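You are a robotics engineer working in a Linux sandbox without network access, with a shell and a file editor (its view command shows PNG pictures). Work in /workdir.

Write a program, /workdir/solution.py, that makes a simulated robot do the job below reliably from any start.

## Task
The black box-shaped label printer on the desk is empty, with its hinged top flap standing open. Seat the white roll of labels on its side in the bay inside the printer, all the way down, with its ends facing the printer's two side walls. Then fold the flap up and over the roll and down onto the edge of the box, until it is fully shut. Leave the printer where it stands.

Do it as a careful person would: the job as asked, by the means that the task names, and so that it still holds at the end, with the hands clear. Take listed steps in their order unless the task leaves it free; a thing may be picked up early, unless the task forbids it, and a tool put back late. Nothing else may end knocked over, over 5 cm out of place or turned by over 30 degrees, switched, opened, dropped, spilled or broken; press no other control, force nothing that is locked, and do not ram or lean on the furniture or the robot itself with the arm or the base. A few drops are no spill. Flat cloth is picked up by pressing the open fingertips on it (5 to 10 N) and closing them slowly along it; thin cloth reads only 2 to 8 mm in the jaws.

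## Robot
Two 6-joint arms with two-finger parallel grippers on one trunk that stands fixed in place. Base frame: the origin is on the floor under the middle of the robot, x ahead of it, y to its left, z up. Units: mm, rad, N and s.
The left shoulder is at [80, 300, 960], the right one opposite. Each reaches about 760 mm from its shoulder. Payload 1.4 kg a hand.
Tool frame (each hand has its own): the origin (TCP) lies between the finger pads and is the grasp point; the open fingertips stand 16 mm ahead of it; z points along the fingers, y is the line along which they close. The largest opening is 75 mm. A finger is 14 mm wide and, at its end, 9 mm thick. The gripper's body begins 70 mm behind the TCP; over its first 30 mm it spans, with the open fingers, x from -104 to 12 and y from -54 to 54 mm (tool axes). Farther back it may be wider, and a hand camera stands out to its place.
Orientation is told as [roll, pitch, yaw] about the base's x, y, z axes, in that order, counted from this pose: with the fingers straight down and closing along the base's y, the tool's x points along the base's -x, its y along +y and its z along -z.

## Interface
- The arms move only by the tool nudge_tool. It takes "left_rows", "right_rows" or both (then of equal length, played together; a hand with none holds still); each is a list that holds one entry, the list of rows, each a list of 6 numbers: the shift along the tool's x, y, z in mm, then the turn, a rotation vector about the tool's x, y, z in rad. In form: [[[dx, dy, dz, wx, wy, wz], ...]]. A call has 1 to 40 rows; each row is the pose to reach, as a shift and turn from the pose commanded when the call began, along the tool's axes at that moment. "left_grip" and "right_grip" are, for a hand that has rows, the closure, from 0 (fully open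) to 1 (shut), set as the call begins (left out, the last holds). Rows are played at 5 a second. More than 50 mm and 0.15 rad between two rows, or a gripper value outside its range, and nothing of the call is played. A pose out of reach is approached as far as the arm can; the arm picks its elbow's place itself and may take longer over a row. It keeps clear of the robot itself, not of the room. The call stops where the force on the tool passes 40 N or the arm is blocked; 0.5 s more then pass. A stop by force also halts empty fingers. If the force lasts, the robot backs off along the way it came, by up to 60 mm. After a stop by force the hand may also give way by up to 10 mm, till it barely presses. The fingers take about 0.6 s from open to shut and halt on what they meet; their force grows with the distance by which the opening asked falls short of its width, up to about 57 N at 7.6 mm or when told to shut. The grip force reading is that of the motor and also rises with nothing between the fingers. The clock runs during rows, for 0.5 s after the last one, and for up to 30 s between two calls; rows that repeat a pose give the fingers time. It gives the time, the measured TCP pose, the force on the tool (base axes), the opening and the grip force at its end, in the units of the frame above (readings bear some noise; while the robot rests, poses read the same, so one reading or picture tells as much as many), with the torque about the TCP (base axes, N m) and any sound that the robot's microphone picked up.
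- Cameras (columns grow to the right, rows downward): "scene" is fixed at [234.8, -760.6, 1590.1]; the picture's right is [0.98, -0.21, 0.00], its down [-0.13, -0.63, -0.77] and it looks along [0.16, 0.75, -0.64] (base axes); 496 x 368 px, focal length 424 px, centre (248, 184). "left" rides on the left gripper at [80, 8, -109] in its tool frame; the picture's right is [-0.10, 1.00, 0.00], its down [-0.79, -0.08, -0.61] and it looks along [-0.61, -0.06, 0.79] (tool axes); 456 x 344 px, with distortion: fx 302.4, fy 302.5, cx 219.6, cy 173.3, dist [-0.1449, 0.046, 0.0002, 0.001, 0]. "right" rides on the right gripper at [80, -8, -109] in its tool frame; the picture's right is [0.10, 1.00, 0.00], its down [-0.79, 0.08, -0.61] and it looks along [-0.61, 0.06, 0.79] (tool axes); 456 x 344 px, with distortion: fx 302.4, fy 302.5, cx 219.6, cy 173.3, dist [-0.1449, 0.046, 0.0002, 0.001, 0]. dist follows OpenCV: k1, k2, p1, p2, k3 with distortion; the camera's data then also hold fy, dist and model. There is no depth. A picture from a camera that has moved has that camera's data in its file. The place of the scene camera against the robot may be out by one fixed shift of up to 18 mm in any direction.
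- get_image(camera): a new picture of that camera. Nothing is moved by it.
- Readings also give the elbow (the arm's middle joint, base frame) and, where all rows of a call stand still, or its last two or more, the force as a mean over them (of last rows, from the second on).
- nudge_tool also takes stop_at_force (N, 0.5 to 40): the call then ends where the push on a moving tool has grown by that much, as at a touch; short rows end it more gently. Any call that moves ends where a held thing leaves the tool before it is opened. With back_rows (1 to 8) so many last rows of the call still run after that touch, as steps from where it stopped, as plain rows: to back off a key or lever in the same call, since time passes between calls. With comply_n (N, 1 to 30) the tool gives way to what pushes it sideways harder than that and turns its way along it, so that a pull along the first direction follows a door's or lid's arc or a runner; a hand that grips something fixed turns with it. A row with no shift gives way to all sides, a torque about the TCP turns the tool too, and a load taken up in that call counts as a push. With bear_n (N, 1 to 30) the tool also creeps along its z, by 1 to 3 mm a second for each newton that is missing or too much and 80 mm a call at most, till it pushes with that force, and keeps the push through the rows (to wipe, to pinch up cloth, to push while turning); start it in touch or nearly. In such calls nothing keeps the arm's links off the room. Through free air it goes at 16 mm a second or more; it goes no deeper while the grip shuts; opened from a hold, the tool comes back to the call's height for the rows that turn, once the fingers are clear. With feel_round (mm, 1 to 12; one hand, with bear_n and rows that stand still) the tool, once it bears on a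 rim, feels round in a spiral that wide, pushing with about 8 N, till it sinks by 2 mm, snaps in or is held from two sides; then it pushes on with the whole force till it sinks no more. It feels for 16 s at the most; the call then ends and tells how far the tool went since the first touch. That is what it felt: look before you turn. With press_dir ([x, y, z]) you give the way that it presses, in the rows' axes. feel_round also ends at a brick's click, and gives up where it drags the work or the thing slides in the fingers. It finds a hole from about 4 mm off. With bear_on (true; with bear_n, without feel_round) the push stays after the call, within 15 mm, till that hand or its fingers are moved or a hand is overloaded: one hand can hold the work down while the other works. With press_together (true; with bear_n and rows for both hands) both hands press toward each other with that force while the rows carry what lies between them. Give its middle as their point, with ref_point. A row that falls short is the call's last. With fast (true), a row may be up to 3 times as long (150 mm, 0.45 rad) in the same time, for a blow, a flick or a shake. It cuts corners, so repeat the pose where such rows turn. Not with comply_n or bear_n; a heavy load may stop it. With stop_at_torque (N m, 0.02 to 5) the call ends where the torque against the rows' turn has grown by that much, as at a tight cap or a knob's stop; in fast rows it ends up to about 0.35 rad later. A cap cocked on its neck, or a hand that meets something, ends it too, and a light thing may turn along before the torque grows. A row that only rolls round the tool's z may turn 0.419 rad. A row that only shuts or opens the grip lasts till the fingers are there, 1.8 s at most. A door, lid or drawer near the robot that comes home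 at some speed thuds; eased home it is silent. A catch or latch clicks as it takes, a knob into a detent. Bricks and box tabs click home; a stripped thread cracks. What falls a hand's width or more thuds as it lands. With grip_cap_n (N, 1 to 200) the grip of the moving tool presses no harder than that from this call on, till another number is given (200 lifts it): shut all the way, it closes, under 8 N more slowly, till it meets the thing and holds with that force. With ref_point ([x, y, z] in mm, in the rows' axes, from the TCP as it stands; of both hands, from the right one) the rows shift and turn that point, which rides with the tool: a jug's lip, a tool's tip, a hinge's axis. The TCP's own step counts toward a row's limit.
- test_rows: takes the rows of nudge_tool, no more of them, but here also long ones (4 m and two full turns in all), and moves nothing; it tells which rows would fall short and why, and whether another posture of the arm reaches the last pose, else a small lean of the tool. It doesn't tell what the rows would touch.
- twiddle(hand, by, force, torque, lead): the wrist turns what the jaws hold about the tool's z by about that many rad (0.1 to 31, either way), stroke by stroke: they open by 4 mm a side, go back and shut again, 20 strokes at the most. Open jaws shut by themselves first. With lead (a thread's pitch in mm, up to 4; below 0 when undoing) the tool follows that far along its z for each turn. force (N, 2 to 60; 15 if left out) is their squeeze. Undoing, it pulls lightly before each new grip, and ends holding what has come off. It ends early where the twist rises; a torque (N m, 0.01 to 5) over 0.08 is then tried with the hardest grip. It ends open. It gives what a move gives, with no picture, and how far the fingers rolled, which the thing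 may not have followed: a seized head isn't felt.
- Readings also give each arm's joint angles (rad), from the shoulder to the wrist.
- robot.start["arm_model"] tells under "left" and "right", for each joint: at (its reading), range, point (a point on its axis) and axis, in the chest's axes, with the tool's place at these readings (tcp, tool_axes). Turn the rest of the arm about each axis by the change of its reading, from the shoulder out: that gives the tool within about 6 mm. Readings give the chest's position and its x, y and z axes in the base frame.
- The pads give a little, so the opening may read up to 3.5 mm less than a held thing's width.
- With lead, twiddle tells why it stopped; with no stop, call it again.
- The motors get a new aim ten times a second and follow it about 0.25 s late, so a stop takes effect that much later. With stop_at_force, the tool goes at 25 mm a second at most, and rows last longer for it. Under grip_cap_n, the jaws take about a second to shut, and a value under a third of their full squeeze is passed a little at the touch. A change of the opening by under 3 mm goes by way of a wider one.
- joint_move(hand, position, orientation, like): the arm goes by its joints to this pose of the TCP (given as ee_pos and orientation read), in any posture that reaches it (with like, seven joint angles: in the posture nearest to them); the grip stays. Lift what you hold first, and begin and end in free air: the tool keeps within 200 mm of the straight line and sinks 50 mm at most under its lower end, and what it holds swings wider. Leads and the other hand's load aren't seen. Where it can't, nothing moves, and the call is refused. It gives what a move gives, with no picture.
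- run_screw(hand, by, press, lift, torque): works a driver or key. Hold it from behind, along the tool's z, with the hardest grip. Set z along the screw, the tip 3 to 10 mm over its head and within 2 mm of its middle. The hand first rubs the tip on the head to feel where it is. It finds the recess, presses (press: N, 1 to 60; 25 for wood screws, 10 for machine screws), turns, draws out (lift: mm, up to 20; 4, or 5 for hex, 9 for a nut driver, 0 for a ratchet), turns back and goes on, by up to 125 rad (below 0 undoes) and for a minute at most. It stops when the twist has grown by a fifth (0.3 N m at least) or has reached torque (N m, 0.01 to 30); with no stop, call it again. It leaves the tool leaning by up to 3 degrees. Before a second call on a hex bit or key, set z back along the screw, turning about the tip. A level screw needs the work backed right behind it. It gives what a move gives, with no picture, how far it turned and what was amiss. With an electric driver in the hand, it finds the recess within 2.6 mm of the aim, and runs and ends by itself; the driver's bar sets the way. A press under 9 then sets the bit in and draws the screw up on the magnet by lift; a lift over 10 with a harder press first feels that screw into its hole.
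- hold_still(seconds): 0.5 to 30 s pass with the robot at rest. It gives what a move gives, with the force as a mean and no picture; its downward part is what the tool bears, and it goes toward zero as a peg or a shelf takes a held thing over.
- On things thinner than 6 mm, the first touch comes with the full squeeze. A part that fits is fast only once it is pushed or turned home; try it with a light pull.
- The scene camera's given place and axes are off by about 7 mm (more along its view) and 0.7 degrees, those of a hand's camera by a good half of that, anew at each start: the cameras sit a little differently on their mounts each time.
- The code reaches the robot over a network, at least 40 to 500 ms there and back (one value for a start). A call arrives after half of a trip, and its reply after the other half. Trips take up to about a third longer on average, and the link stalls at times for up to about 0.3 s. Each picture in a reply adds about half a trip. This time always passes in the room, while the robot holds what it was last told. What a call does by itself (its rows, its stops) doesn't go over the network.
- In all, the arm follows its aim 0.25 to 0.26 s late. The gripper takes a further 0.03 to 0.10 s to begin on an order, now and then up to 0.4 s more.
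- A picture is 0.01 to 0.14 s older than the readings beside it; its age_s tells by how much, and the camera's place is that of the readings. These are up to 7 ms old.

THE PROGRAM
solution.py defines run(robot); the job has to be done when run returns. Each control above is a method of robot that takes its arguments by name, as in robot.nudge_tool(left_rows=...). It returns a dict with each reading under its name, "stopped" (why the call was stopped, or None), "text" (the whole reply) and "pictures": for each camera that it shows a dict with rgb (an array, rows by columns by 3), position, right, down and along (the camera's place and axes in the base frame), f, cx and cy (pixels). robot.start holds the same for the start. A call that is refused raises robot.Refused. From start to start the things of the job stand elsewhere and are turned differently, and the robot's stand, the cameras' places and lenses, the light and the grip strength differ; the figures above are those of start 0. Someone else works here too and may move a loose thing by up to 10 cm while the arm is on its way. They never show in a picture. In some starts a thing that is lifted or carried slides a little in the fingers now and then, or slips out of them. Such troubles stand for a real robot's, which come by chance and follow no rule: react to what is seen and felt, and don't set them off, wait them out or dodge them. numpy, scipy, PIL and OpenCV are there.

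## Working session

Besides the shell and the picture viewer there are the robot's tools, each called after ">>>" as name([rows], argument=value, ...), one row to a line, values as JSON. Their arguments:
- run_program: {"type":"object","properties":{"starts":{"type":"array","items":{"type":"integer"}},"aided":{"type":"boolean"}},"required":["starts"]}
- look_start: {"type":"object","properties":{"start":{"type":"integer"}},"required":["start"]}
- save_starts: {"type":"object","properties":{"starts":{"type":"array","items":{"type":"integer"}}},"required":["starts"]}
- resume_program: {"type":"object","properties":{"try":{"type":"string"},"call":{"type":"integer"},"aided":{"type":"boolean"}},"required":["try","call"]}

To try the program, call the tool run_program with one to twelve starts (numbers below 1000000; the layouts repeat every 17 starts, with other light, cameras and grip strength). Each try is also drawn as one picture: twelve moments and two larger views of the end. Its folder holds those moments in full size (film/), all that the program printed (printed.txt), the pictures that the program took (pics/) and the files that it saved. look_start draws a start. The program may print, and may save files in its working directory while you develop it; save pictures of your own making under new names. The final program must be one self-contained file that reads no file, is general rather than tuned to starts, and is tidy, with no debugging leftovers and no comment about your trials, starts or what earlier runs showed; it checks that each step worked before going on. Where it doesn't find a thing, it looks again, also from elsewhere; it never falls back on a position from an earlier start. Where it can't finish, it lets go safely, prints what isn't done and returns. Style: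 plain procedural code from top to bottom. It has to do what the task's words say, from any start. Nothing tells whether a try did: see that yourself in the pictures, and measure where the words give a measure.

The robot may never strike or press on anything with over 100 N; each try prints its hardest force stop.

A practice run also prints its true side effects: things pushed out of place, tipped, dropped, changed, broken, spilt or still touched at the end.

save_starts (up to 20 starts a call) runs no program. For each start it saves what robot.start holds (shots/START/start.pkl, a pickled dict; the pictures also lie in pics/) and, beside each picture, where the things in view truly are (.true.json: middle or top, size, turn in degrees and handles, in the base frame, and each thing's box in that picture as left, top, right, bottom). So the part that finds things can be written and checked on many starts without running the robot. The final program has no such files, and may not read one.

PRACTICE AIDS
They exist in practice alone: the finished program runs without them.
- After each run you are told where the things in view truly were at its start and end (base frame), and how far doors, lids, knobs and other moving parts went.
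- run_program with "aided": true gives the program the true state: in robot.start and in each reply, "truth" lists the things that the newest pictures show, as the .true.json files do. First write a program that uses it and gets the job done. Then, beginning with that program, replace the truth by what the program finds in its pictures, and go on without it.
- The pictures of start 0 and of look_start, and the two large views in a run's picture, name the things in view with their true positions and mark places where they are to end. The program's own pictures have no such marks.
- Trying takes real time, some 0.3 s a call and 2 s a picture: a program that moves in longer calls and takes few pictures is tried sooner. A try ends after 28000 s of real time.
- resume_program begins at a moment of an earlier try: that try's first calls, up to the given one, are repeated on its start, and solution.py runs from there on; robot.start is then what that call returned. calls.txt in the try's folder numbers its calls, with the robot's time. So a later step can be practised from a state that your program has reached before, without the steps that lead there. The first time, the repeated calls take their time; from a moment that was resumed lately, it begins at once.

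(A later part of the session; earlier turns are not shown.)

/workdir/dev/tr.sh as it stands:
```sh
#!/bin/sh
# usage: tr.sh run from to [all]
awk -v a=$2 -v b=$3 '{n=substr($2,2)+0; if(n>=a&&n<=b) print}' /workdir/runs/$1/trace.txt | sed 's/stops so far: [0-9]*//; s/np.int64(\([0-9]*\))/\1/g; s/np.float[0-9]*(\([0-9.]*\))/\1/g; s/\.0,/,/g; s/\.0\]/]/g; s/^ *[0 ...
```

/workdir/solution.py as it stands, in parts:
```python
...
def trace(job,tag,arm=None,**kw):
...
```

>>> run_program(starts=[0,6,9,4,18,33], aided=true)

```text
start 0: the program ran to its end; ended at 245 s after 94 calls; force stops 0; side effects: none; picture: runs/013_start0/film.png
truly, at the start (base frame, mm): label roll middle [493.0, -307.0, 785.0], turned 100.0 degrees; label printer roll bay top [535.0, 80.0, 758.0], turned -90.0 degrees; label printer lid middle [643.0, 80.0, 906.0], turned to 100.0 degrees (shut 0.0, open 100.0); label printer middle [508.0, 80.0, 787.0], turned -90.0 degrees; middle desk drawer middle [500.0, 175.0, 654.0], slid to 0.0 (shut 0.0, open 320.0); right desk drawer middle [500.0, -454.0, 654.0], slid to 0.0 (shut 0.0, open 320.0); rubber stamp middle [650.0, -600.0, 789.0], turned -55.0 degrees; mouse middle [760.0, 240.0, 766.0], turned -90.0 degrees; whiteboard eraser middle [710.0, 125.0, 764.0], turned -66.0 degrees; ink pad middle [675.0, -700.0, 758.0], turned -90.0 degrees; label printer cord middle [682.0, 29.0, 760.0]; right mouse button middle [790.0, 227.0, 767.0], slid to -0.0 (shut 0.0, open 1.0); notebook middle [720.0, -460.0, 756.0], turned -99.0 degrees
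truly, at the end (base frame, mm): label roll middle [539.0, 79.0, 793.0], turned -90.0 degrees; label printer lid middle [512.0, 80.0, 857.0], turned to -0.0 degrees (shut 0.0, open 100.0); label feed button middle [418.0, 52.0, 790.0], slid to -0.0 (shut 0.0, open 2.0); label printer middle [508.0, 80.0, 787.0], turned -90.0 degrees; right desk drawer middle [500.0, -454.0, 654.0], slid to 0.0 (shut 0.0, open 320.0); middle desk drawer middle [500.0, 175.0, 654.0], slid to 0.0 (shut 0.0, open 320.0)
truly, parts that move: label printer lid turns from 0 (shut) to 100 (open) degrees: 100 at the start, -0 to 100 on the way, -0 at the end; middle desk drawer slides from 0 (shut) to 320 (open) mm: 0 at the start, 0 to 0 on the way, 0 at the end; right desk drawer slides from 0 (shut) to 320 (open) mm: 0 at the start, 0 to 0 on the way, 0 at the end; right mouse button slides from 0 (shut) to 1 (open) mm: -0 at the start, -0 to -0 on the way, -0 at the end; label feed button slides from 0 (shut) to 2 (open) mm: -0 at the start, -0 to -0 on the way, -0 at the end; left mouse button slides from 0 (shut) to 1 (open) mm: -0 at the start, -0 to -0 on the way, -0 at the end; number pad clear key slides from 0 (shut) to 2 (open) mm: -0 at the start, -0 to -0 on the way, -0 at the end; number pad plus key slides from 0 (shut) to 2 (open) mm: -0 at the start, -0 to -0 on the way, -0 at the end
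Done: the roll is seated and the lid is shut.

start 6: the program ran to its end; ended at 244 s after 93 calls; force stops 0; side effects: none; picture: runs/013_start6/film.png
truly, at the start (base frame, mm): label roll middle [493.0, -19.0, 785.0], turned -43.0 degrees; label printer roll bay top [585.0, 180.0, 758.0], turned -90.0 degrees; label printer lid middle [693.0, 180.0, 906.0], turned to 100.0 degrees (shut 0.0, open 100.0); label feed button middle [468.0, 152.0, 790.0], slid to -0.0 (shut 0.0, open 2.0); label printer middle [558.0, 180.0, 787.0], turned -90.0 degrees; middle desk drawer middle [550.0, 275.0, 654.0], slid to 0.0 (shut 0.0, open 320.0); right desk drawer middle [550.0, -354.0, 654.0], slid to 0.0 (shut 0.0, open 320.0); whiteboard eraser middle [760.0, 225.0, 764.0], turned -66.0 degrees; label printer cord middle [732.0, 129.0, 760.0]; notebook middle [770.0, -360.0, 756.0], turned -99.0 degrees; mouse middle [810.0, 340.0, 766.0], turned -90.0 degrees; number pad clear key middle [774.0, 491.0, 761.0], slid to -0.0 (shut 0.0, open 2.0); stapler arm middle [816.0, -161.0, 791.0], turned to -0.0 degrees (shut 0.0, open 9.0); ink pad middle [725.0, -600.0, 758.0], turned -90.0 degrees
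truly, at the end (base frame, mm): label printer lid middle [562.0, 180.0, 857.0], turned to -0.0 degrees (shut 0.0, open 100.0); label feed button middle [468.0, 152.0, 790.0], slid to -0.0 (shut 0.0, open 2.0); label printer middle [558.0, 180.0, 787.0], turned -90.0 degrees; right desk drawer middle [550.0, -354.0, 654.0], slid to 0.0 (shut 0.0, open 320.0); middle desk drawer middle [550.0, 275.0, 654.0], slid to 0.0 (shut 0.0, open 320.0)
truly, parts that move: label printer lid turns from 0 (shut) to 100 (open) degrees: 100 at the start, -0 to 100 on the way, -0 at the end; label feed button slides from 0 (shut) to 2 (open) mm: -0 at the start, -0 to -0 on the way, -0 at the end; middle desk drawer slides from 0 (shut) to 320 (open) mm: 0 at the start, 0 to 0 on the way, 0 at the end; right desk drawer slides from 0 (shut) to 320 (open) mm: 0 at the start, 0 to 0 on the way, 0 at the end; number pad clear key slides from 0 (shut) to 2 (open) mm: -0 at the start, -0 to -0 on the way, -0 at the end; stapler arm turns from 0 (shut) to 9 (open) degrees: -0 at the start, -0 to -0 on the way, -0 at the end; right mouse button slides from 0 (shut) to 1 (open) mm: -0 at the start, -0 to -0 on the way, -0 at the end; left mouse button slides from 0 (shut) to 1 (open) mm: -0 at the start, -0 to -0 on the way, -0 at the end
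Done: the roll is seated and the lid is shut.

start 9: the program ran to its end; ended at 589 s after 182 calls; force stops 0; side effects: none; picture: runs/013_start9/film.png
truly, at the start (base frame, mm): label roll middle [566.0, -41.0, 785.0], turned -156.0 degrees; label printer lid middle [693.0, 130.0, 906.0], turned to 100.0 degrees (shut 0.0, open 100.0); label feed button middle [468.0, 102.0, 790.0], slid to -0.0 (shut 0.0, open 2.0); label printer middle [558.0, 130.0, 787.0], turned -90.0 degrees; middle desk drawer middle [550.0, 225.0, 654.0], slid to 0.0 (shut 0.0, open 320.0); right desk drawer middle [550.0, -404.0, 654.0], slid to 0.0 (shut 0.0, open 320.0); whiteboard eraser middle [760.0, 175.0, 764.0], turned -66.0 degrees; rubber stamp middle [700.0, -550.0, 789.0], turned -55.0 degrees; notebook middle [770.0, -410.0, 756.0], turned -99.0 degrees; mouse middle [810.0, 290.0, 766.0], turned -90.0 degrees; label printer cord middle [732.0, 79.0, 760.0]; number pad clear key middle [774.0, 441.0, 761.0], slid to -0.0 (shut 0.0, open 2.0); number pad plus key middle [794.0, 412.0, 761.0], slid to -0.0 (shut 0.0, open 2.0); stapler arm middle [816.0, -211.0, 791.0], turned to -0.0 degrees (shut 0.0, open 9.0); stapler middle [815.0, -210.0, 766.0], turned -62.0 degrees
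truly, at the end (base frame, mm): label roll middle [589.0, 128.0, 793.0], turned 90.0 degrees; label printer lid middle [562.0, 130.0, 857.0], turned to -0.0 degrees (shut 0.0, open 100.0); label feed button middle [468.0, 102.0, 790.0], slid to -0.0 (shut 0.0, open 2.0); label printer middle [558.0, 130.0, 787.0], turned -90.0 degrees; middle desk drawer middle [550.0, 225.0, 654.0], slid to 0.0 (shut 0.0, open 320.0); right desk drawer middle [550.0, -404.0, 654.0], slid to 0.0 (shut 0.0, open 320.0)
truly, parts that move: label printer lid turns from 0 (shut) to 100 (open) degrees: 100 at the start, -0 to 100 on the way, -0 at the end; label feed button slides from 0 (shut) to 2 (open) mm: -0 at the start, -0 to -0 on the way, -0 at the end; middle desk drawer slides from 0 (shut) to 320 (open) mm: 0 at the start, 0 to 0 on the way, 0 at the end; right desk drawer slides from 0 (shut) to 320 (open) mm: 0 at the start, 0 to 0 on the way, 0 at the end; number pad clear key slides from 0 (shut) to 2 (open) mm: -0 at the start, -0 to -0 on the way, -0 at the end; number pad plus key slides from 0 (shut) to 2 (open) mm: -0 at the start, -0 to -0 on the way, -0 at the end; stapler arm turns from 0 (shut) to 9 (open) degrees: -0 at the start, -0 to -0 on the way, -0 at the end; right mouse button slides from 0 (shut) to 1 (open) mm: -0 at the start, -0 to -0 on the way, -0 at the end
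Done: the roll is seated and the lid is shut.

start 4: the program ran to its end; ended at 347 s after 119 calls; force stops 0; side effects: none; picture: runs/013_start4/film.png
truly, at the start (base frame, mm): label roll middle [601.0, -143.0, 785.0], turned 117.0 degrees; label printer roll bay top [585.0, 130.0, 758.0], turned -90.0 degrees; label printer lid middle [693.0, 130.0, 906.0], turned to 100.0 degrees (shut 0.0, open 100.0); label feed button middle [468.0, 102.0, 790.0], slid to -0.0 (shut 0.0, open 2.0); label printer middle [558.0, 130.0, 787.0], turned -90.0 degrees; middle desk drawer middle [550.0, 225.0, 654.0], slid to 0.0 (shut 0.0, open 320.0); right desk drawer middle [550.0, -404.0, 654.0], slid to 0.0 (shut 0.0, open 320.0); whiteboard eraser middle [760.0, 175.0, 764.0], turned -66.0 degrees; rubber stamp middle [700.0, -550.0, 789.0], turned -55.0 degrees; notebook middle [770.0, -410.0, 756.0], turned -99.0 degrees; label printer cord middle [732.0, 79.0, 760.0]; stapler arm middle [816.0, -211.0, 791.0], turned to -0.0 degrees (shut 0.0, open 9.0)
truly, at the end (base frame, mm): label roll middle [589.0, 128.0, 793.0], turned 90.0 degrees; label printer lid middle [562.0, 130.0, 857.0], turned to -0.0 degrees (shut 0.0, open 100.0); label feed button middle [468.0, 102.0, 790.0], slid to -0.0 (shut 0.0, open 2.0); label printer middle [558.0, 130.0, 787.0], turned -90.0 degrees; middle desk drawer middle [550.0, 225.0, 654.0], slid to 0.0 (shut 0.0, open 320.0); right desk drawer middle [550.0, -404.0, 654.0], slid to 0.0 (shut 0.0, open 320.0)
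truly, parts that move: label printer lid turns from 0 (shut) to 100 (open) degrees: 100 at the start, -0 to 100 on the way, -0 at the end; label feed button slides from 0 (shut) to 2 (open) mm: -0 at the start, -0 to -0 on the way, -0 at the end; middle desk drawer slides from 0 (shut) to 320 (open) mm: 0 at the start, 0 to 0 on the way, 0 at the end; right desk drawer slides from 0 (shut) to 320 (open) mm: 0 at the start, 0 to 0 on the way, 0 at the end; stapler arm turns from 0 (shut) to 9 (open) degrees: -0 at the start, -0 to -0 on the way, -0 at the end; right mouse button slides from 0 (shut) to 1 (open) mm: -0 at the start, -0 to -0 on the way, -0 at the end; left mouse button slides from 0 (shut) to 1 (open) mm: -0 at the start, -0 to -0 on the way, -0 at the end; number pad plus key slides from 0 (shut) to 2 (open) mm: -0 at the start, -0 to -0 on the way, -0 at the end
Done: the roll is seated and the lid is shut.

start 18: the program ran to its end; ended at 271 s after 98 calls; force stops 0; side effects: none; picture: runs/013_start18/film.png
truly, at the start (base frame, mm): label roll middle [431.0, -152.0, 785.0], turned 135.0 degrees; label printer lid middle [643.0, 130.0, 906.0], turned to 100.0 degrees (shut 0.0, open 100.0); label printer middle [508.0, 130.0, 787.0], turned -90.0 degrees; label feed button middle [418.0, 102.0, 790.0], slid to -0.0 (shut 0.0, open 2.0); middle desk drawer middle [500.0, 225.0, 654.0], slid to 0.0 (shut 0.0, open 320.0); right desk drawer middle [500.0, -404.0, 654.0], slid to 0.0 (shut 0.0, open 320.0); whiteboard eraser middle [710.0, 175.0, 764.0], turned -66.0 degrees; notebook middle [720.0, -410.0, 756.0], turned -99.0 degrees; rubber stamp middle [650.0, -550.0, 789.0], turned -55.0 degrees; mouse middle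 [760.0, 290.0, 766.0], turned -90.0 degrees; label printer cord middle [682.0, 79.0, 760.0]; stapler arm middle [766.0, -211.0, 791.0], turned to -0.0 degrees (shut 0.0, open 9.0); stapler middle [765.0, -210.0, 766.0], turned -62.0 degrees; up arrow key middle [724.0, 545.0, 761.0], slid to -0.0 (shut 0.0, open 2.0); left arrow key middle [724.0, 565.0, 761.0], slid to -0.0 (shut 0.0, open 2.0); mug middle [720.0, -20.0, 797.0], turned -120.0 degrees
truly, at the end (base frame, mm): label roll middle [539.0, 129.0, 793.0], turned -90.0 degrees; label printer lid middle [512.0, 130.0, 857.0], turned to -0.0 degrees (shut 0.0, open 100.0); label feed button middle [418.0, 102.0, 790.0], slid to -0.0 (shut 0.0, open 2.0); label printer middle [508.0, 130.0, 787.0], turned -90.0 degrees; right desk drawer middle [500.0, -404.0, 654.0], slid to 0.0 (shut 0.0, open 320.0); middle desk drawer middle [500.0, 225.0, 654.0], slid to 0.0 (shut 0.0, open 320.0)
truly, parts that move: label printer lid turns from 0 (shut) to 100 (open) degrees: 100 at the start, -0 to 100 on the way, -0 at the end; label feed button slides from 0 (shut) to 2 (open) mm: -0 at the start, -0 to -0 on the way, -0 at the end; middle desk drawer slides from 0 (shut) to 320 (open) mm: 0 at the start, 0 to 0 on the way, 0 at the end; right desk drawer slides from 0 (shut) to 320 (open) mm: 0 at the start, 0 to 0 on the way, 0 at the end; stapler arm turns from 0 (shut) to 9 (open) degrees: -0 at the start, -0 to -0 on the way, -0 at the end; up arrow key slides from 0 (shut) to 2 (open) mm: -0 at the start, -0 to -0 on the way, -0 at the end; left arrow key slides from 0 (shut) to 2 (open) mm: -0 at the start, -0 to -0 on the way, -0 at the end; right mouse button slides from 0 (shut) to 1 (open) mm: -0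 at the start, -0 to -0 on the way, -0 at the end
Done: the roll is seated and the lid is shut.

start 33: the program ran to its end; ended at 275 s after 93 calls; force stops 0; side effects: none; picture: runs/013_start33/film.png
truly, at the start (base frame, mm): label roll middle [390.0, -136.0, 785.0], turned -83.0 degrees; label printer roll bay top [535.0, 180.0, 758.0], turned -90.0 degrees; label printer lid middle [643.0, 180.0, 906.0], turned to 100.0 degrees (shut 0.0, open 100.0); label feed button middle [418.0, 152.0, 790.0], slid to -0.0 (shut 0.0, open 2.0); label printer middle [508.0, 180.0, 787.0], turned -90.0 degrees; middle desk drawer middle [500.0, 275.0, 654.0], slid to 0.0 (shut 0.0, open 320.0); right desk drawer middle [500.0, -354.0, 654.0], slid to 0.0 (shut 0.0, open 320.0); whiteboard eraser middle [710.0, 225.0, 764.0], turned -66.0 degrees; notebook middle [720.0, -360.0, 756.0], turned -99.0 degrees; label printer cord middle [682.0, 129.0, 760.0]; mouse middle [760.0, 340.0, 766.0], turned -90.0 degrees; stapler arm middle [766.0, -161.0, 791.0], turned to -0.0 degrees (shut 0.0, open 9.0); right mouse button middle [790.0, 327.0, 767.0], slid to -0.0 (shut 0.0, open 1.0); left mouse button middle [790.0, 353.0, 767.0], slid to -0.0 (shut 0.0, open 1.0); ink pad middle [675.0, -600.0, 758.0], turned -90.0 degrees; stapler middle [765.0, -160.0, 766.0], turned -62.0 degrees
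truly, at the end (base frame, mm): label roll middle [539.0, 179.0, 793.0], turned -90.0 degrees; label printer roll bay top [535.0, 180.0, 758.0], turned -90.0 degrees; label printer lid middle [512.0, 180.0, 857.0], turned to -0.0 degrees (shut 0.0, open 100.0); label printer middle [508.0, 180.0, 787.0], turned -90.0 degrees; middle desk drawer middle [500.0, 275.0, 654.0], slid to 0.0 (shut 0.0, open 320.0); right desk drawer middle [500.0, -354.0, 654.0], slid to 0.0 (shut 0.0, open 320.0)
truly, parts that move: label printer lid turns from 0 (shut) to 100 (open) degrees: 100 at the start, -0 to 100 on the way, -0 at the end; label feed button slides from 0 (shut) to 2 (open) mm: -0 at the start, -0 to -0 on the way, -0 at the end; middle desk drawer slides from 0 (shut) to 320 (open) mm: 0 at the start, 0 to 0 on the way, 0 at the end; right desk drawer slides from 0 (shut) to 320 (open) mm: 0 at the start, 0 to 0 on the way, 0 at the end; stapler arm turns from 0 (shut) to 9 (open) degrees: -0 at the start, -0 to -0 on the way, -0 at the end; right mouse button slides from 0 (shut) to 1 (open) mm: -0 at the start, -0 to -0 on the way, -0 at the end; left mouse button slides from 0 (shut) to 1 (open) mm: -0 at the start, -0 to -0 on the way, -0 at the end; number pad plus key slides from 0 (shut) to 2 (open) mm: -0 at the start, -0 to -0 on the way, -0 at the end
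Done: the roll is seated and the lid is shut.
```

```bash
cd /workdir; cp solution.py dev/sol_013.bak; cat > dev/dg.py <<'E'
import sys,re,glob
def digest(run):
    out=[];last=None
    for l in open(f'/workdir/runs/{run}/trace.txt'):
        p=l.split(); n=p[1]; tag=p[2]; h=p[3]
        if tag=='look':
            m=re.search(r'TRUE roll \[(.*?)\] (\S+) (\S+)',l)
            continue
        if tag=='play':
            x=l.split(']')[-1].strip()
            lag=[abs(int(a)) for a in re.search(r'lag \[(.*?)\]',l).group(1).split(',')]
            x=re.sub(r'stops so far: \d+','',x).strip()
            if x: out.append(f'{n}{h}!{x[:70]}')
            elif max(lag)>44: out.append(f'{n}{h}lag{max(lag)}')
        elif tag=='mount': 
            s=float(re.search(r'share=(\S+)',l).group(1))
            if s<.8: out.append(f'mount{s}')
        elif tag in('printer','roll','inside'):
            m=re.search(r'sh (\S+) n (\d+)',l)
            out.append(f'{tag[0].upper()}{h.strip("-")}'+(m.group(1)[1:] if m else '-'))
        elif tag=='held':
            m=re.search(r'sh (\S+) .*held=\((\S+) (\S+) (\S+) yaw (\S+) up (\S+)\)',l); v=[float(a) for a in m.groups()]
            if last is None or v[0]<.6 or max(abs(a-b) for a,b in zip(v[1:],last[1:]))>2: out.append(f'{n}H{h}{v[0]:.2f}({v[1]:.0f},{v[3]:.0f},{v[5]:.0f}°)')
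            last=v
        elif tag=='bay':
            m=re.search(r'sh (\S+) .*rel=\((\S+) (\S+) (\S+) yaw (\S+) up (\S+)\)',l); v=[float(a) for a in m.groups()]
            out.append(f'B{v[0]:.2f}({v[1]:.0f},{v[2]:.1f},{v[3]:.0f})'.replace('B0','B'))
        elif tag=='lidfit':
            m=re.search(r'\[\((\S+), (\S+), (\S+)\)',l); out.append(f'{n}L{m.group(1)}/{m.group(2)[1:]}')
        elif tag in('stage','swing','pull','press','carry','plan'):
            out.append(f'{n}{tag}{h}'+('NONE' if 'None' in l or 'inf' in l else ''))
    print(run+':',' '.join(out))
for a in sys.argv[1:]:
    for r in sorted(glob.glob(f'/workdir/runs/{a}')): digest(r.split('/')[-1])
E
python3 dev/dg.py '013*'
```

```text
013_start0: P.91 P.89 P.83 P.88 P.78 R.74 #21stager Rr.79 Rr.79 #30Hr0.71(-4,5,0°) #33carryr #36Hr0.81(-4,8,-0°) Rl.82 Rl.75 #49Hl0.73(-4,4,-0°) P.89 #53planl #53carryl B.70(-6,1.3,123) B.62(-2,1.8,100) B.62(-1,1.2,103) B.63(-0,1.0,88) P.87 I.98 #75pulll #83L40/.86 #84pressl #87l!heard: click #93L0/.8
013_start18: mount0.74 mount0.49 mount0.79 P.87 P.85 P.81 P.86 P.89 R.81 #26stager Rr.77 Rr.76 #36Hr0.69(-5,4,0°) #39carryr #40r!stopped in row 27 (right hand): the held thing left the tool; the comm R.82 Rl.67 Rl.75 P.89 #57planl #57carryl B.69(-7,3.1,121) B.60(2,1.3,105) B.61(0,0.4,105) B.55(1,0.1,89) P.81 I.88 #79pulll #87L37.5/.79 #88pressl #91l!heard: click #97L0/.71
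013_start33: mount0.68 mount0.65 P.87 P.87 P.73 P.80 P.92 R.88 #26stager Rr.68 Rr.73 #33Hr0.85(-7,4,-0°) #36carryr Rl.84 Rl.75 #52Hl0.69(-4,5,0°) P.89 #56planl #56carryl B.52(-8,2.1,126) B.54(2,-0.5,104) B.67(1,0.6,90) P.92 I.98 #74pulll #78llag58 #82L40/.87 #83pressl #86l!heard: click #92L0/.74
013_start4: mount0.75 mount0.66 mount0.75 P.87 P.87 P.77 P.86 P.82 R.87 #26stager Rr.81 Rr.83 #37Hr0.78(-4,7,-0°) #40Hr0.79(-5,16,-0°) #40carryr #41r!stopped in row 28 (right hand): the held thing left the tool; the comm R.79 Rl.81 Rl.83 #55llag46 #59Hl0.85(-6,6,0°) #61llag49 P.83 #63planl #63carryl #64l!stopped in row 10 (left hand): the held thing left the tool; the comma R.80 Rl.84 Rl.86 #79Hl0.82(-5,3,-0°) P.83 #83planl #83carryl B.74(-4,3.8,120) B.68(2,1.0,107) B.68(-1,0.1,86) P.84 I.95 #100pulll #104llag58 #108L40/.85 #109pressl #112l!heard: click #118L0/.82
013_start6: mount0.77 P.92 P.85 P.73 P.83 P.91 R.89 #21stager Rr.79 Rr.83 #28Hr0.83(-6,4,-0°) #31carryr Rl.80 Rl.82 #53Hl0.82(-6,4,-0°) P.90 #54planl #54carryl B.66(-9,2.9,125) B.62(-1,1.1,102) B.63(-3,1.0,83) P.85 I.99 #71pulll #79L37.5/.8 #80pressl #83l!heard: click #89L0/.82 #92L2.5/.86
013_start9: P.87 P.88 P.73 P.81 P.83 R.72 #21stager Rr.85 Rr.88 #34swingr #35Hr0.65(-17,6,-27°) R.73 #40stager Rr.86 Rr.88 Rr.88 R- R- P.84 I- R- R- R- R- R- R- R- R- R.73 #76stager Rr.85 R- R- P.80 I- R- R- R- R- R- R- R- R- R.73 #106stager Rr.86 Rr.89 #115rlag64 #120Hr0.66(-15,3,-27°) #123carryr #126swingr #127Hr0.75(-16,3,-25°) Rl.80 Rl.83 #143Hl0.76(-5,5,0°) P.85 #147planl #147carryl B.82(-4,2.0,126) B.70(-0,0.9,104) B.67(1,0.1,88) P.84 I.86 #163pulll #167llag51 #171L40/.74 #172pressl #175l!heard: click #181L0/.83
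```

```bash
cd /workdir; f(){ sh dev/tr.sh "$@" | sed 's/ prn.*//' | cut -c1-230; }; f 013_start9 21 48 all; echo; f 013_start9 76 80 all; echo; f 013_start9 106 132 all
```

```text
#21 look - pic6 TRUE roll [566, -41, 785] -156.0 0
#21 roll - fit=[sh 0.72 n 133 wh 0.98 shown 1.00 r 0.04 (579.1 -23.3 778.0 yaw 24.2 up 0.0)]
#21 stage r total=0.59 spot=(-100.0 -175.0 35.0 yaw 30.0 up 0.0)
#22 play r (530.4 -54.8 877.4 yaw -157.9 up -25.0) F [-5.7, -3.9, 0.1] w 75.1 lag [3, 17, -12, -4, -3, -7] 
#23 look r pic7 TRUE roll [566, -41, 785] -156.0 0
#23 roll r fit=[sh 0.85 n 131 wh 0.72 shown 1.00 r 0.03 (581.8 -13.2 785.3 yaw 25.6 up -0.6)]
#24 play r (555.2 -31.2 836.4 yaw -156.3 up -24.8) F [-4.9, -2.1, -0.1] w 75.1 lag [4, 16, -13, -3, -4, -3] 
#25 play r (557.7 -29.3 836.7 yaw -156.4 up -25.0) F [-2.3, -1.4, 0.3] w 75.1 lag [5, 4, 7, -11, -5, 6] 
#26 look r pic8 TRUE roll [566, -41, 785] -156.0 0
#26 roll r fit=[sh 0.88 n 129 wh 0.70 shown 1.00 r 0.06 (585.1 -10.3 787.1 yaw 25.6 up -0.7)]
#27 play r (571.7 -18.9 817.3 yaw -156.4 up -25.1) F [-5.3, -2.5, 1.8] w 75.1 lag [4, 0, 31, -27, -4, 10] 
#28 play r (580.4 -11.0 790.3 yaw -156.9 up -27.0) F [-1.4, -1.2, 1] w 75.1 lag [2, 4, 14, -17, -2, 4] 
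#29 play r (580.9 -13.6 786.9 yaw -157.2 up -27.1) F [-5.9, -2.4, 0.2] w 75.1 lag [-2, 10, -12, 6, 0, -8] 
#30 play r (582.9 -9.9 788.2 yaw -156.6 up -27.3) F [3, 1.5, 0.5] w 75.1 lag [2, -16, 31, -18, 0, -6] 
#31 play r (583.2 -12.6 790.0 yaw -156.6 up -27.5) F [3.1, 1.6, -0.2] w 75.1 lag [-1, -15, 12, -6, 2, -3] 
#32 play r (578.1 -12.4 787.7 yaw -156.7 up -26.5) F [11.5, 5, -2.4] w 75.1 lag [1, -13, 3, -8, 1, 2] 
#34 swing r
#35 look r pic9 TRUE roll [566, -41, 785] -156.0 0
#35 held r fit=[sh 0.65 n 96] held=(-17.4 -0.2 5.8 yaw 0.4 up -26.7)
#36 play r (576.6 -13.5 785.5 yaw -156.7 up -26.1) F [-0.22, -0.17, -1.23] w 75.1 lag [1, -11, -7, -6, 1, 2] 
#37 play r (568.7 -20.5 806.3 yaw -156.6 up -26.5) F [2.7, 0.7, -1.8] w 75.1 lag [-1, -18, 3, 1, 0, -2] 
#38 play r (555.6 -28.8 844.6 yaw -156.6 up -27.0) F [5.2, 2.4, -0.8] w 75.1 lag [-3, -15, -2, 13, -6, -2] 
#39 play r (260.6 -340.1 967.1 yaw 180.0 up -6.3) F [2.9, 0.1, 0.5] w 75.1 lag [0, -8, 4, 7, 3, -3] 
#40 look - pic10 TRUE roll [566, -41, 785] -156.0 0
#40 roll - fit=[sh 0.73 n 133 wh 0.98 shown 1.00 r 0.04 (579.0 -23.2 778.2 yaw 24.3 up 0.1)]
#40 stage r total=0.59 spot=(-100.0 -175.0 35.0 yaw 30.0 up 0.0)
#41 play r (529.6 -54.5 883.1 yaw -157.9 up -25.5) F [-4.5, -2.8, -0.4] w 75.1 lag [3, 12, -12, -2, -4, -6] 
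#42 look r pic11 TRUE roll [566, -41, 785] -156.0 0
#42 roll r fit=[sh 0.86 n 131 wh 0.73 shown 1.00 r 0.04 (581.7 -13.5 785.1 yaw 25.6 up -0.7)]
#43 play r (556.2 -29.4 841.6 yaw -156.7 up -25.1) F [-4.1, -1.7, 1.4] w 75.1 lag [2, 10, 2, -10, -5, -8] 
#44 play r (557.7 -30.2 840.1 yaw -156.7 up -25.5) F [-0.6, -0.2, 0.9] w 75.1 lag [-1, 17, -6, 2, -7, -7] 
#45 play r (556.8 -30.1 837.0 yaw -156.5 up -24.9) F [-2.1, -0.7, 0] w 75.1 lag [0, 10, 3, -5, -8, -6] 
#46 look r pic12 TRUE roll [566, -41, 785] -156.0 0
#46 roll r fit=[sh 0.88 n 129 wh 0.69 shown 1.00 r 0.08 (585.1 -11.5 787.0 yaw 25.4 up -0.8)]
#47 play r (558.9 -27.7 837.9 yaw -156.5 up -25.1) F [-3.4, -1.7, -0.9] w 75.1 lag [2, 22, -30, 19, -6, 7] 
#48 look r pic13 TRUE roll [566, -41, 785] -156.0 0
#48 roll r fit=[sh 0.88 n 129 wh 0.56 shown 1.00 r 0.05 (585.3 -10.4 787.2 yaw 25.5 up -0.8)]

#76 look - pic25 TRUE roll [566, -41, 785] -156.0 0
#76 roll - fit=[sh 0.73 n 133 wh 0.98 shown 1.00 r 0.05 (579.0 -23.2 778.1 yaw 24.4 up 0.1)]
#76 stage r total=0.60 spot=(-70.0 -175.0 35.0 yaw 45.0 up 0.0)
#77 play r (532.2 -54.9 877.8 yaw -157.9 up -25.0) F [-5.4, -2.7, -0.5] w 75.1 lag [6, 10, -1, -11, -2, -5] 
#78 look r pic26 TRUE roll [566, -41, 785] -156.0 0
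#78 roll r fit=[sh 0.85 n 131 wh 0.59 shown 1.00 r 0.03 (581.9 -13.2 785.3 yaw 25.5 up -0.6)]
#79 play r (261.4 -340.5 962.6 yaw -179.8 up -5.9) F [1.8, 0.9, -0.9] w 75.1 lag [-1, -8, 0, 11, 2, -1] 
#80 look - pic27 TRUE roll [566, -41, 785] -156.0 0
#80 roll - fit=None

#106 look - pic38 TRUE roll [566, -41, 785] -156.0 0
#106 roll - fit=[sh 0.73 n 133 wh 0.98 shown 1.00 r 0.04 (579.0 -23.2 778.2 yaw 24.3 up 0.1)]
#106 stage r total=0.59 spot=(-70.0 -175.0 35.0 yaw 45.0 up 0.0)
#107 play r (529.8 -55.6 876.1 yaw -158.0 up -24.9) F [-2.5, -1.9, -0.5] w 75.1 lag [6, 14, -9, -7, -3, -4] 
#108 look r pic39 TRUE roll [566, -41, 785] -156.0 0
#108 roll r fit=[sh 0.86 n 131 wh 0.71 shown 1.00 r 0.06 (581.7 -13.3 785.4 yaw 25.5 up -0.6)]
#109 play r (554.3 -30.1 837.0 yaw -156.4 up -24.8) F [-2.7, -2.4, 1] w 75.1 lag [3, 19, -17, -2, -3, -1] 
#110 play r (556.5 -31.1 835.3 yaw -156.7 up -24.8) F [-6.1, -2.1, 0] w 75.1 lag [-2, 10, -7, -5, -5, 3] 
#111 play r (555.8 -28.7 833.9 yaw -156.5 up -25.1) F [-1.6, -0.5, -1.3] w 75.1 lag [3, -3, -8, 8, -2, 4] 
#112 play r (557.5 -27.9 839.0 yaw -156.5 up -25.1) F [-1.8, -0.6, -1.2] w 75.1 lag [3, -15, 17, -13, 0, 6] 
#113 look r pic40 TRUE roll [566, -41, 785] -156.0 0
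#113 roll r fit=[sh 0.89 n 130 wh 0.70 shown 1.00 r 0.06 (585.5 -10.7 787.4 yaw 25.5 up -0.6)]
#114 play r (568.6 -20.2 815.2 yaw -156.4 up -25.1) F [-1.1, -1.3, 0.7] w 75.1 lag [3, 23, -23, 8, 3, 7] 
#115 play r (581.6 -11.3 786.1 yaw -156.7 up -26.5) F [6.3, 2.7, 1] w 75.1 lag [2, -24, 64, -41, 5, 6] 
#116 play r (583.5 -13.0 787.3 yaw -157.3 up -27.3) F [-0.8, 0, -1.4] w 75.1 lag [-2, -15, 12, -5, 4, 2] 
#117 play r (580.7 -12.9 791.9 yaw -156.7 up -26.8) F [7, 2.5, -0.1] w 75.1 lag [2, -17, 34, -18, 2, -2] 
#118 play r (582.2 -14.5 794.3 yaw -157.0 up -27.4) F [-12.9, -5.4, 1.6] w 75.1 lag [1, 2, 6, -5, 0, -2] 
#119 play r (578.7 -13.0 783.9 yaw -156.5 up -26.8) F [8.3, 2.1, -1.3] w 75.1 lag [3, 7, -15, 12, -2, 2] 
#120 look r pic41 TRUE roll [566, -41, 785] -156.0 0
#120 held r fit=[sh 0.66 n 98] held=(-15.1 1.2 3.2 yaw 0.4 up -27.2)
#121 play r (579.1 -12.6 783.9 yaw -156.5 up -26.6) F [-1.05, -0.79, 0.22] w 69.2 lag [1, -3, 6, 0, -3, 1] 
#122 play r (575.2 -15.5 806.7 yaw -156.6 up -25.2) F [4, 1, -2.7] w 69.2 lag [2, -22, 6, -17, -3, 1] 
#123 look r pic42 TRUE roll [554, -47, 805] -156.0 2
#123 held r fit=[sh 0.66 n 92] held=(-15.2 0.1 3.3 yaw 0.1 up -27.3)
#123 carry r levels=[0, 0, 0, 0, 0, 0, 0, 0, 0, 0, 0, 0, 0, 0, 0] needed=16 gap=26.32
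#124 play r (503.9 -41.2 794.4 yaw -134.3 up -25.5) F [-5.6, -3.7, -3.5] w 69.1 lag [6, -12, -39, 3, -6, 6] 
#126 swing r
#127 look r pic43 TRUE roll [500, -55, 802] -136.0 5
#127 held r fit=[sh 0.75 n 88] held=(-15.6 0.1 2.7 yaw -0.0 up -25.1)
#128 play r (505.2 -35.6 787.2 yaw -134.3 up -23.6) F [-5.2, -3.8, -1.9] w 69.1 lag [3, 1, -21, -10, -4, 1] 
#129 play r (509.8 -35.1 788.4 yaw -134.1 up -24.1) F [-2.6, -1.7, -1.7] w 69.1 lag [1, -7, -12, -19, -4, 0] 
#130 play r (509.8 -33.0 788.1 yaw -133.9 up -24.5) F [0.3, 0, -3.4] w 69.1 lag [2, -22, -16, -15, -4, 8] 
#131 play r (510.7 -33.4 789.2 yaw -134.3 up -24.5) F [-1.5, -0.8, -3.8] w 69.1 lag [0, -27, -11, -18, -4, 3] 
#132 play r (511.9 -33.0 781.5 yaw -134.3 up -24.9) F [-0.5, 0.8, 0.4] w 69.1 lag [0, 4, -2, -28, -6, -3] 
```

```bash
cd /workdir; f(){ sh dev/tr.sh "$@" | sed 's/ prn.*//' | cut -c1-260; }; f 013_start4 37 69 all; echo; f 013_start18 36 45 all
```

```text
#37 look r pic9 TRUE roll [604, -141, 785] 117.0 6
#37 held r fit=[sh 0.78 n 101] held=(-4.4 -2.3 7.2 yaw 0.2 up -0.0)
#38 play r (617.7 -133.7 793.2 yaw -61.0 up -0.2) F [-1.57, -0.73, 0.11] w 69.0 lag [0, -6, 12, 2, 4, 5] 
#39 play r (606.2 -138.3 803.5 yaw -61.2 up -0.7) F [0.6, 0.5, 0.1] w 68.4 lag [-1, -17, -31, 6, 1, 2] 
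#40 look r pic10 TRUE roll [590, -146, 785] 117.0 20
#40 held r fit=[sh 0.79 n 107] held=(-4.7 0.3 16.3 yaw -0.1 up -0.5)
#40 carry r levels=[0, 0, 0, 0, 0, 0, 0, 0, 0, 0, 0, 0, 0, 1, 1] needed=2.96 gap=4.84
#41 play r (491.2 -89.6 836.8 yaw -118.5 up -1.0) F [0.3, 0.3, -0.2] w 0.0 lag [0, 9, 3, 13, -21, 6] stopped in row 28 (right hand): the held thing left the tool; the commanded pose is now the measured one stop
#42 play r (490.9 -89.4 836.7 yaw -118.5 up -0.9) F [3.54, 2.37, 0.44] w 75.0 lag [0, 2, -1, 0, 0, 0] 
#43 play r (483.6 -85.4 860.6 yaw -118.3 up -0.7) F [0.3, -1.1, -2.3] w 75.0 lag [2, -16, -6, 5, 8, 8] 
#44 play r (472.8 -81.1 898.6 yaw -118.6 up -0.7) F [-0.4, -1.2, -1.7] w 75.0 lag [4, -20, 2, -5, 13, 5] 
#45 play r (473.2 -81.7 898.7 yaw -118.6 up -0.6) F [3.1, 1.6, 0.3] w 75.0 lag [0, 0, 0, 0, 0, 1] 
#46 play r (259.9 -339.2 966.2 yaw 179.9 up -6.2) F [1.6, 1.5, -0.1] w 75.0 lag [-7, -8, 1, 6, -8, -10] 
#47 look - pic11 TRUE roll [490, -108, 785] 60.0 27
#47 roll - fit=[sh 0.79 n 133 wh 0.96 shown 1.00 r 0.22 (499.9 -103.4 781.0 yaw 61.4 up 0.1)]
#48 play l (469.3 -90.6 886.1 yaw -118.6 up 0.0) F [-4.5, 5.8, -1.4] w 74.6 lag [6, -7, 12, -3, 5, 6] 
#49 look l pic12 TRUE roll [490, -108, 785] 60.0 27
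#49 roll l fit=[sh 0.81 n 131 wh 0.95 shown 1.00 r 0.00 (497.9 -104.4 785.6 yaw 61.9 up 0.1)]
#50 play l (478.8 -98.8 841.4 yaw -118.3 up 0.0) F [-3.7, 2.9, 0.5] w 74.6 lag [7, -1, 11, -10, 9, 9] 
#51 play l (478.7 -100.2 841.6 yaw -118.3 up -0.0) F [-4.8, 5.6, 0] w 74.6 lag [7, -7, 19, -14, 9, 10] 
#52 look l pic13 TRUE roll [490, -108, 785] 60.0 27
#52 roll l fit=[sh 0.83 n 131 wh 0.93 shown 1.00 r 0.01 (496.8 -105.2 786.3 yaw 61.6 up 0.1)]
#53 play l (491.9 -106.1 820.4 yaw -118.3 up -0.4) F [-6.5, 3.9, -0.1] w 74.6 lag [-4, -13, 38, -27, 1, -2] 
#54 play l (497.7 -111.3 794.0 yaw -118.4 up 0.0) F [-5.7, 4.6, 0.9] w 74.6 lag [-1, -13, 31, -24, -2, 0] 
#55 play l (495.9 -114.4 795.4 yaw -118.7 up 0.1) F [-1.5, 3.1, 0.3] w 74.6 lag [5, -28, 46, -28, -1, -1] 
#56 play l (498.5 -111.5 792.7 yaw -118.3 up 0.1) F [-1.2, 0.3, -0.5] w 74.6 lag [-4, -31, 32, -15, -4, -1] 
#57 play l (493.5 -111.8 791.6 yaw -118.6 up -0.1) F [5.2, -3.5, -0.9] w 74.6 lag [4, -33, 32, -10, -3, -4] 
#58 play l (498.0 -111.1 793.1 yaw -118.4 up 0.1) F [5.6, -4.9, 0.1] w 74.6 lag [-3, -36, 30, -14, -5, 0] 
#59 look l pic14 TRUE roll [495, -111, 785] 61.0 27
#59 held l fit=[sh 0.85 n 97] held=(-6.2 0.5 5.9 yaw -1.4 up 0.4)
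#60 play l (497.1 -109.9 793.0 yaw -118.4 up -0.0) F [-4.21, 3.05, -0.15] w 68.6 lag [-3, -36, 32, -21, -5, 0] 
#61 play l (490.7 -104.1 807.3 yaw -118.3 up -0.5) F [-1.8, 1.4, -3.9] w 68.6 lag [-2, -49, 7, -18, -6, 1] 
#62 look l pic15 TRUE roll [488, -104, 798] 61.0 30
#62 held l fit=[sh 0.82 n 91] held=(-6.1 0.1 6.0 yaw -1.4 up 0.4)
#63 look - pic16 TRUE roll [488, -104, 799] 61.0 30
#63 printer - fit=[sh 0.83 n 530 (587.8 140.0 750.1 yaw 1.2 up 0.0)]
#63 plan l plan=(0, array([0.23 , 0.21 , 0.195, 0.18 ]))
#63 carry l levels=[0, 0, 1, 1, 2, 5, 5, 5, 5, 5, 5, 5, 5, 5, 5] needed=13.06 gap=14.46
#64 play l (524.9 -37.8 846.9 yaw -105.8 up -0.1) F [-5.2, 3.3, -0.1] w 0.0 lag [-339, -93, -13, 127, -35, -60] stopped in row 10 (left hand): the held thing left the tool; the commanded pose is now the measure
#65 play l (524.7 -38.2 847.7 yaw -105.8 up -0.2) F [-4.24, 3.08, 0.11] w 75.2 lag [-2, 0, 5, -3, -2, 0] 
#66 play l (517.5 -41.3 879.9 yaw -105.4 up 0.4) F [5.8, -4.2, 0] w 75.2 lag [-1, -19, -13, 18, -1, -2] 
#67 play l (505.6 -33.4 922.0 yaw -105.7 up -0.3) F [-0.7, 2.5, -2.3] w 75.2 lag [1, -18, -7, 8, 6, -6] 
#68 play l (505.9 -33.2 921.7 yaw -105.7 up -0.2) F [1, -0.8, 0.1] w 75.2 lag [2, 0, 0, 0, 0, 0] 
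#69 play l (260.7 340.5 966.8 yaw -179.8 up -6.5) F [3.9, -1.5, 1.6] w 75.2 lag [-5, -10, 7, 8, 3, -9] 

#36 look r pic9 TRUE roll [431, -152, 785] 135.0 0
#36 held r fit=[sh 0.69 n 96] held=(-4.6 -0.1 4.1 yaw 0.4 up 0.0)
#37 play r (426.0 -150.4 786.1 yaw 135.1 up -0.8) F [-2.13, -0.01, 2.07] w 68.8 lag [-2, 10, 11, -10, 2, 1] 
#38 play r (420.9 -152.9 805.6 yaw 135.1 up -0.3) F [0, 0.5, -4.7] w 68.8 lag [-1, -29, -13, 10, -1, 1] 
#39 look r pic10 TRUE roll [426, -154, 803] 135.0 1
#39 held r fit=[sh 0.72 n 89] held=(-4.6 0.4 4.0 yaw 0.5 up -0.1)
#39 carry r levels=[0, 0, 0, 0, 0, 0, 0, 0, 0, 0, 0, 0, 0, 1, 1] needed=16 gap=19.41
#40 play r (431.3 -98.3 835.3 yaw -152.3 up -0.7) F [8.2, 3.8, 5] w 0.0 lag [42, 91, -80, -1, -24, 7] stopped in row 27 (right hand): the held thing left the tool; the commanded pose is now the measured one sto
#41 play r (431.0 -97.9 831.9 yaw -152.3 up -1.0) F [0.86, 0.3, 1.62] w 75.3 lag [2, 2, -17, 20, 3, 0] 
#42 play r (429.2 -97.9 850.2 yaw -152.3 up -0.8) F [0.2, -1.4, -1.5] w 75.3 lag [2, -26, -33, 31, 5, 0] 
#43 play r (429.8 -98.4 896.2 yaw -152.3 up -1.4) F [-1.6, -0.8, -1.6] w 75.3 lag [5, -13, -41, 34, 5, 2] 
#44 play r (430.0 -98.4 895.7 yaw -152.3 up -1.4) F [-0.1, 0.2, -0.8] w 75.3 lag [0, 0, 0, 2, 0, 0] 
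#45 play r (259.3 -339.6 969.9 yaw -179.8 up -6.1) F [2.7, -0.3, 2.8] w 75.3 lag [-6, -8, 8, 1, -5, -3] 
```

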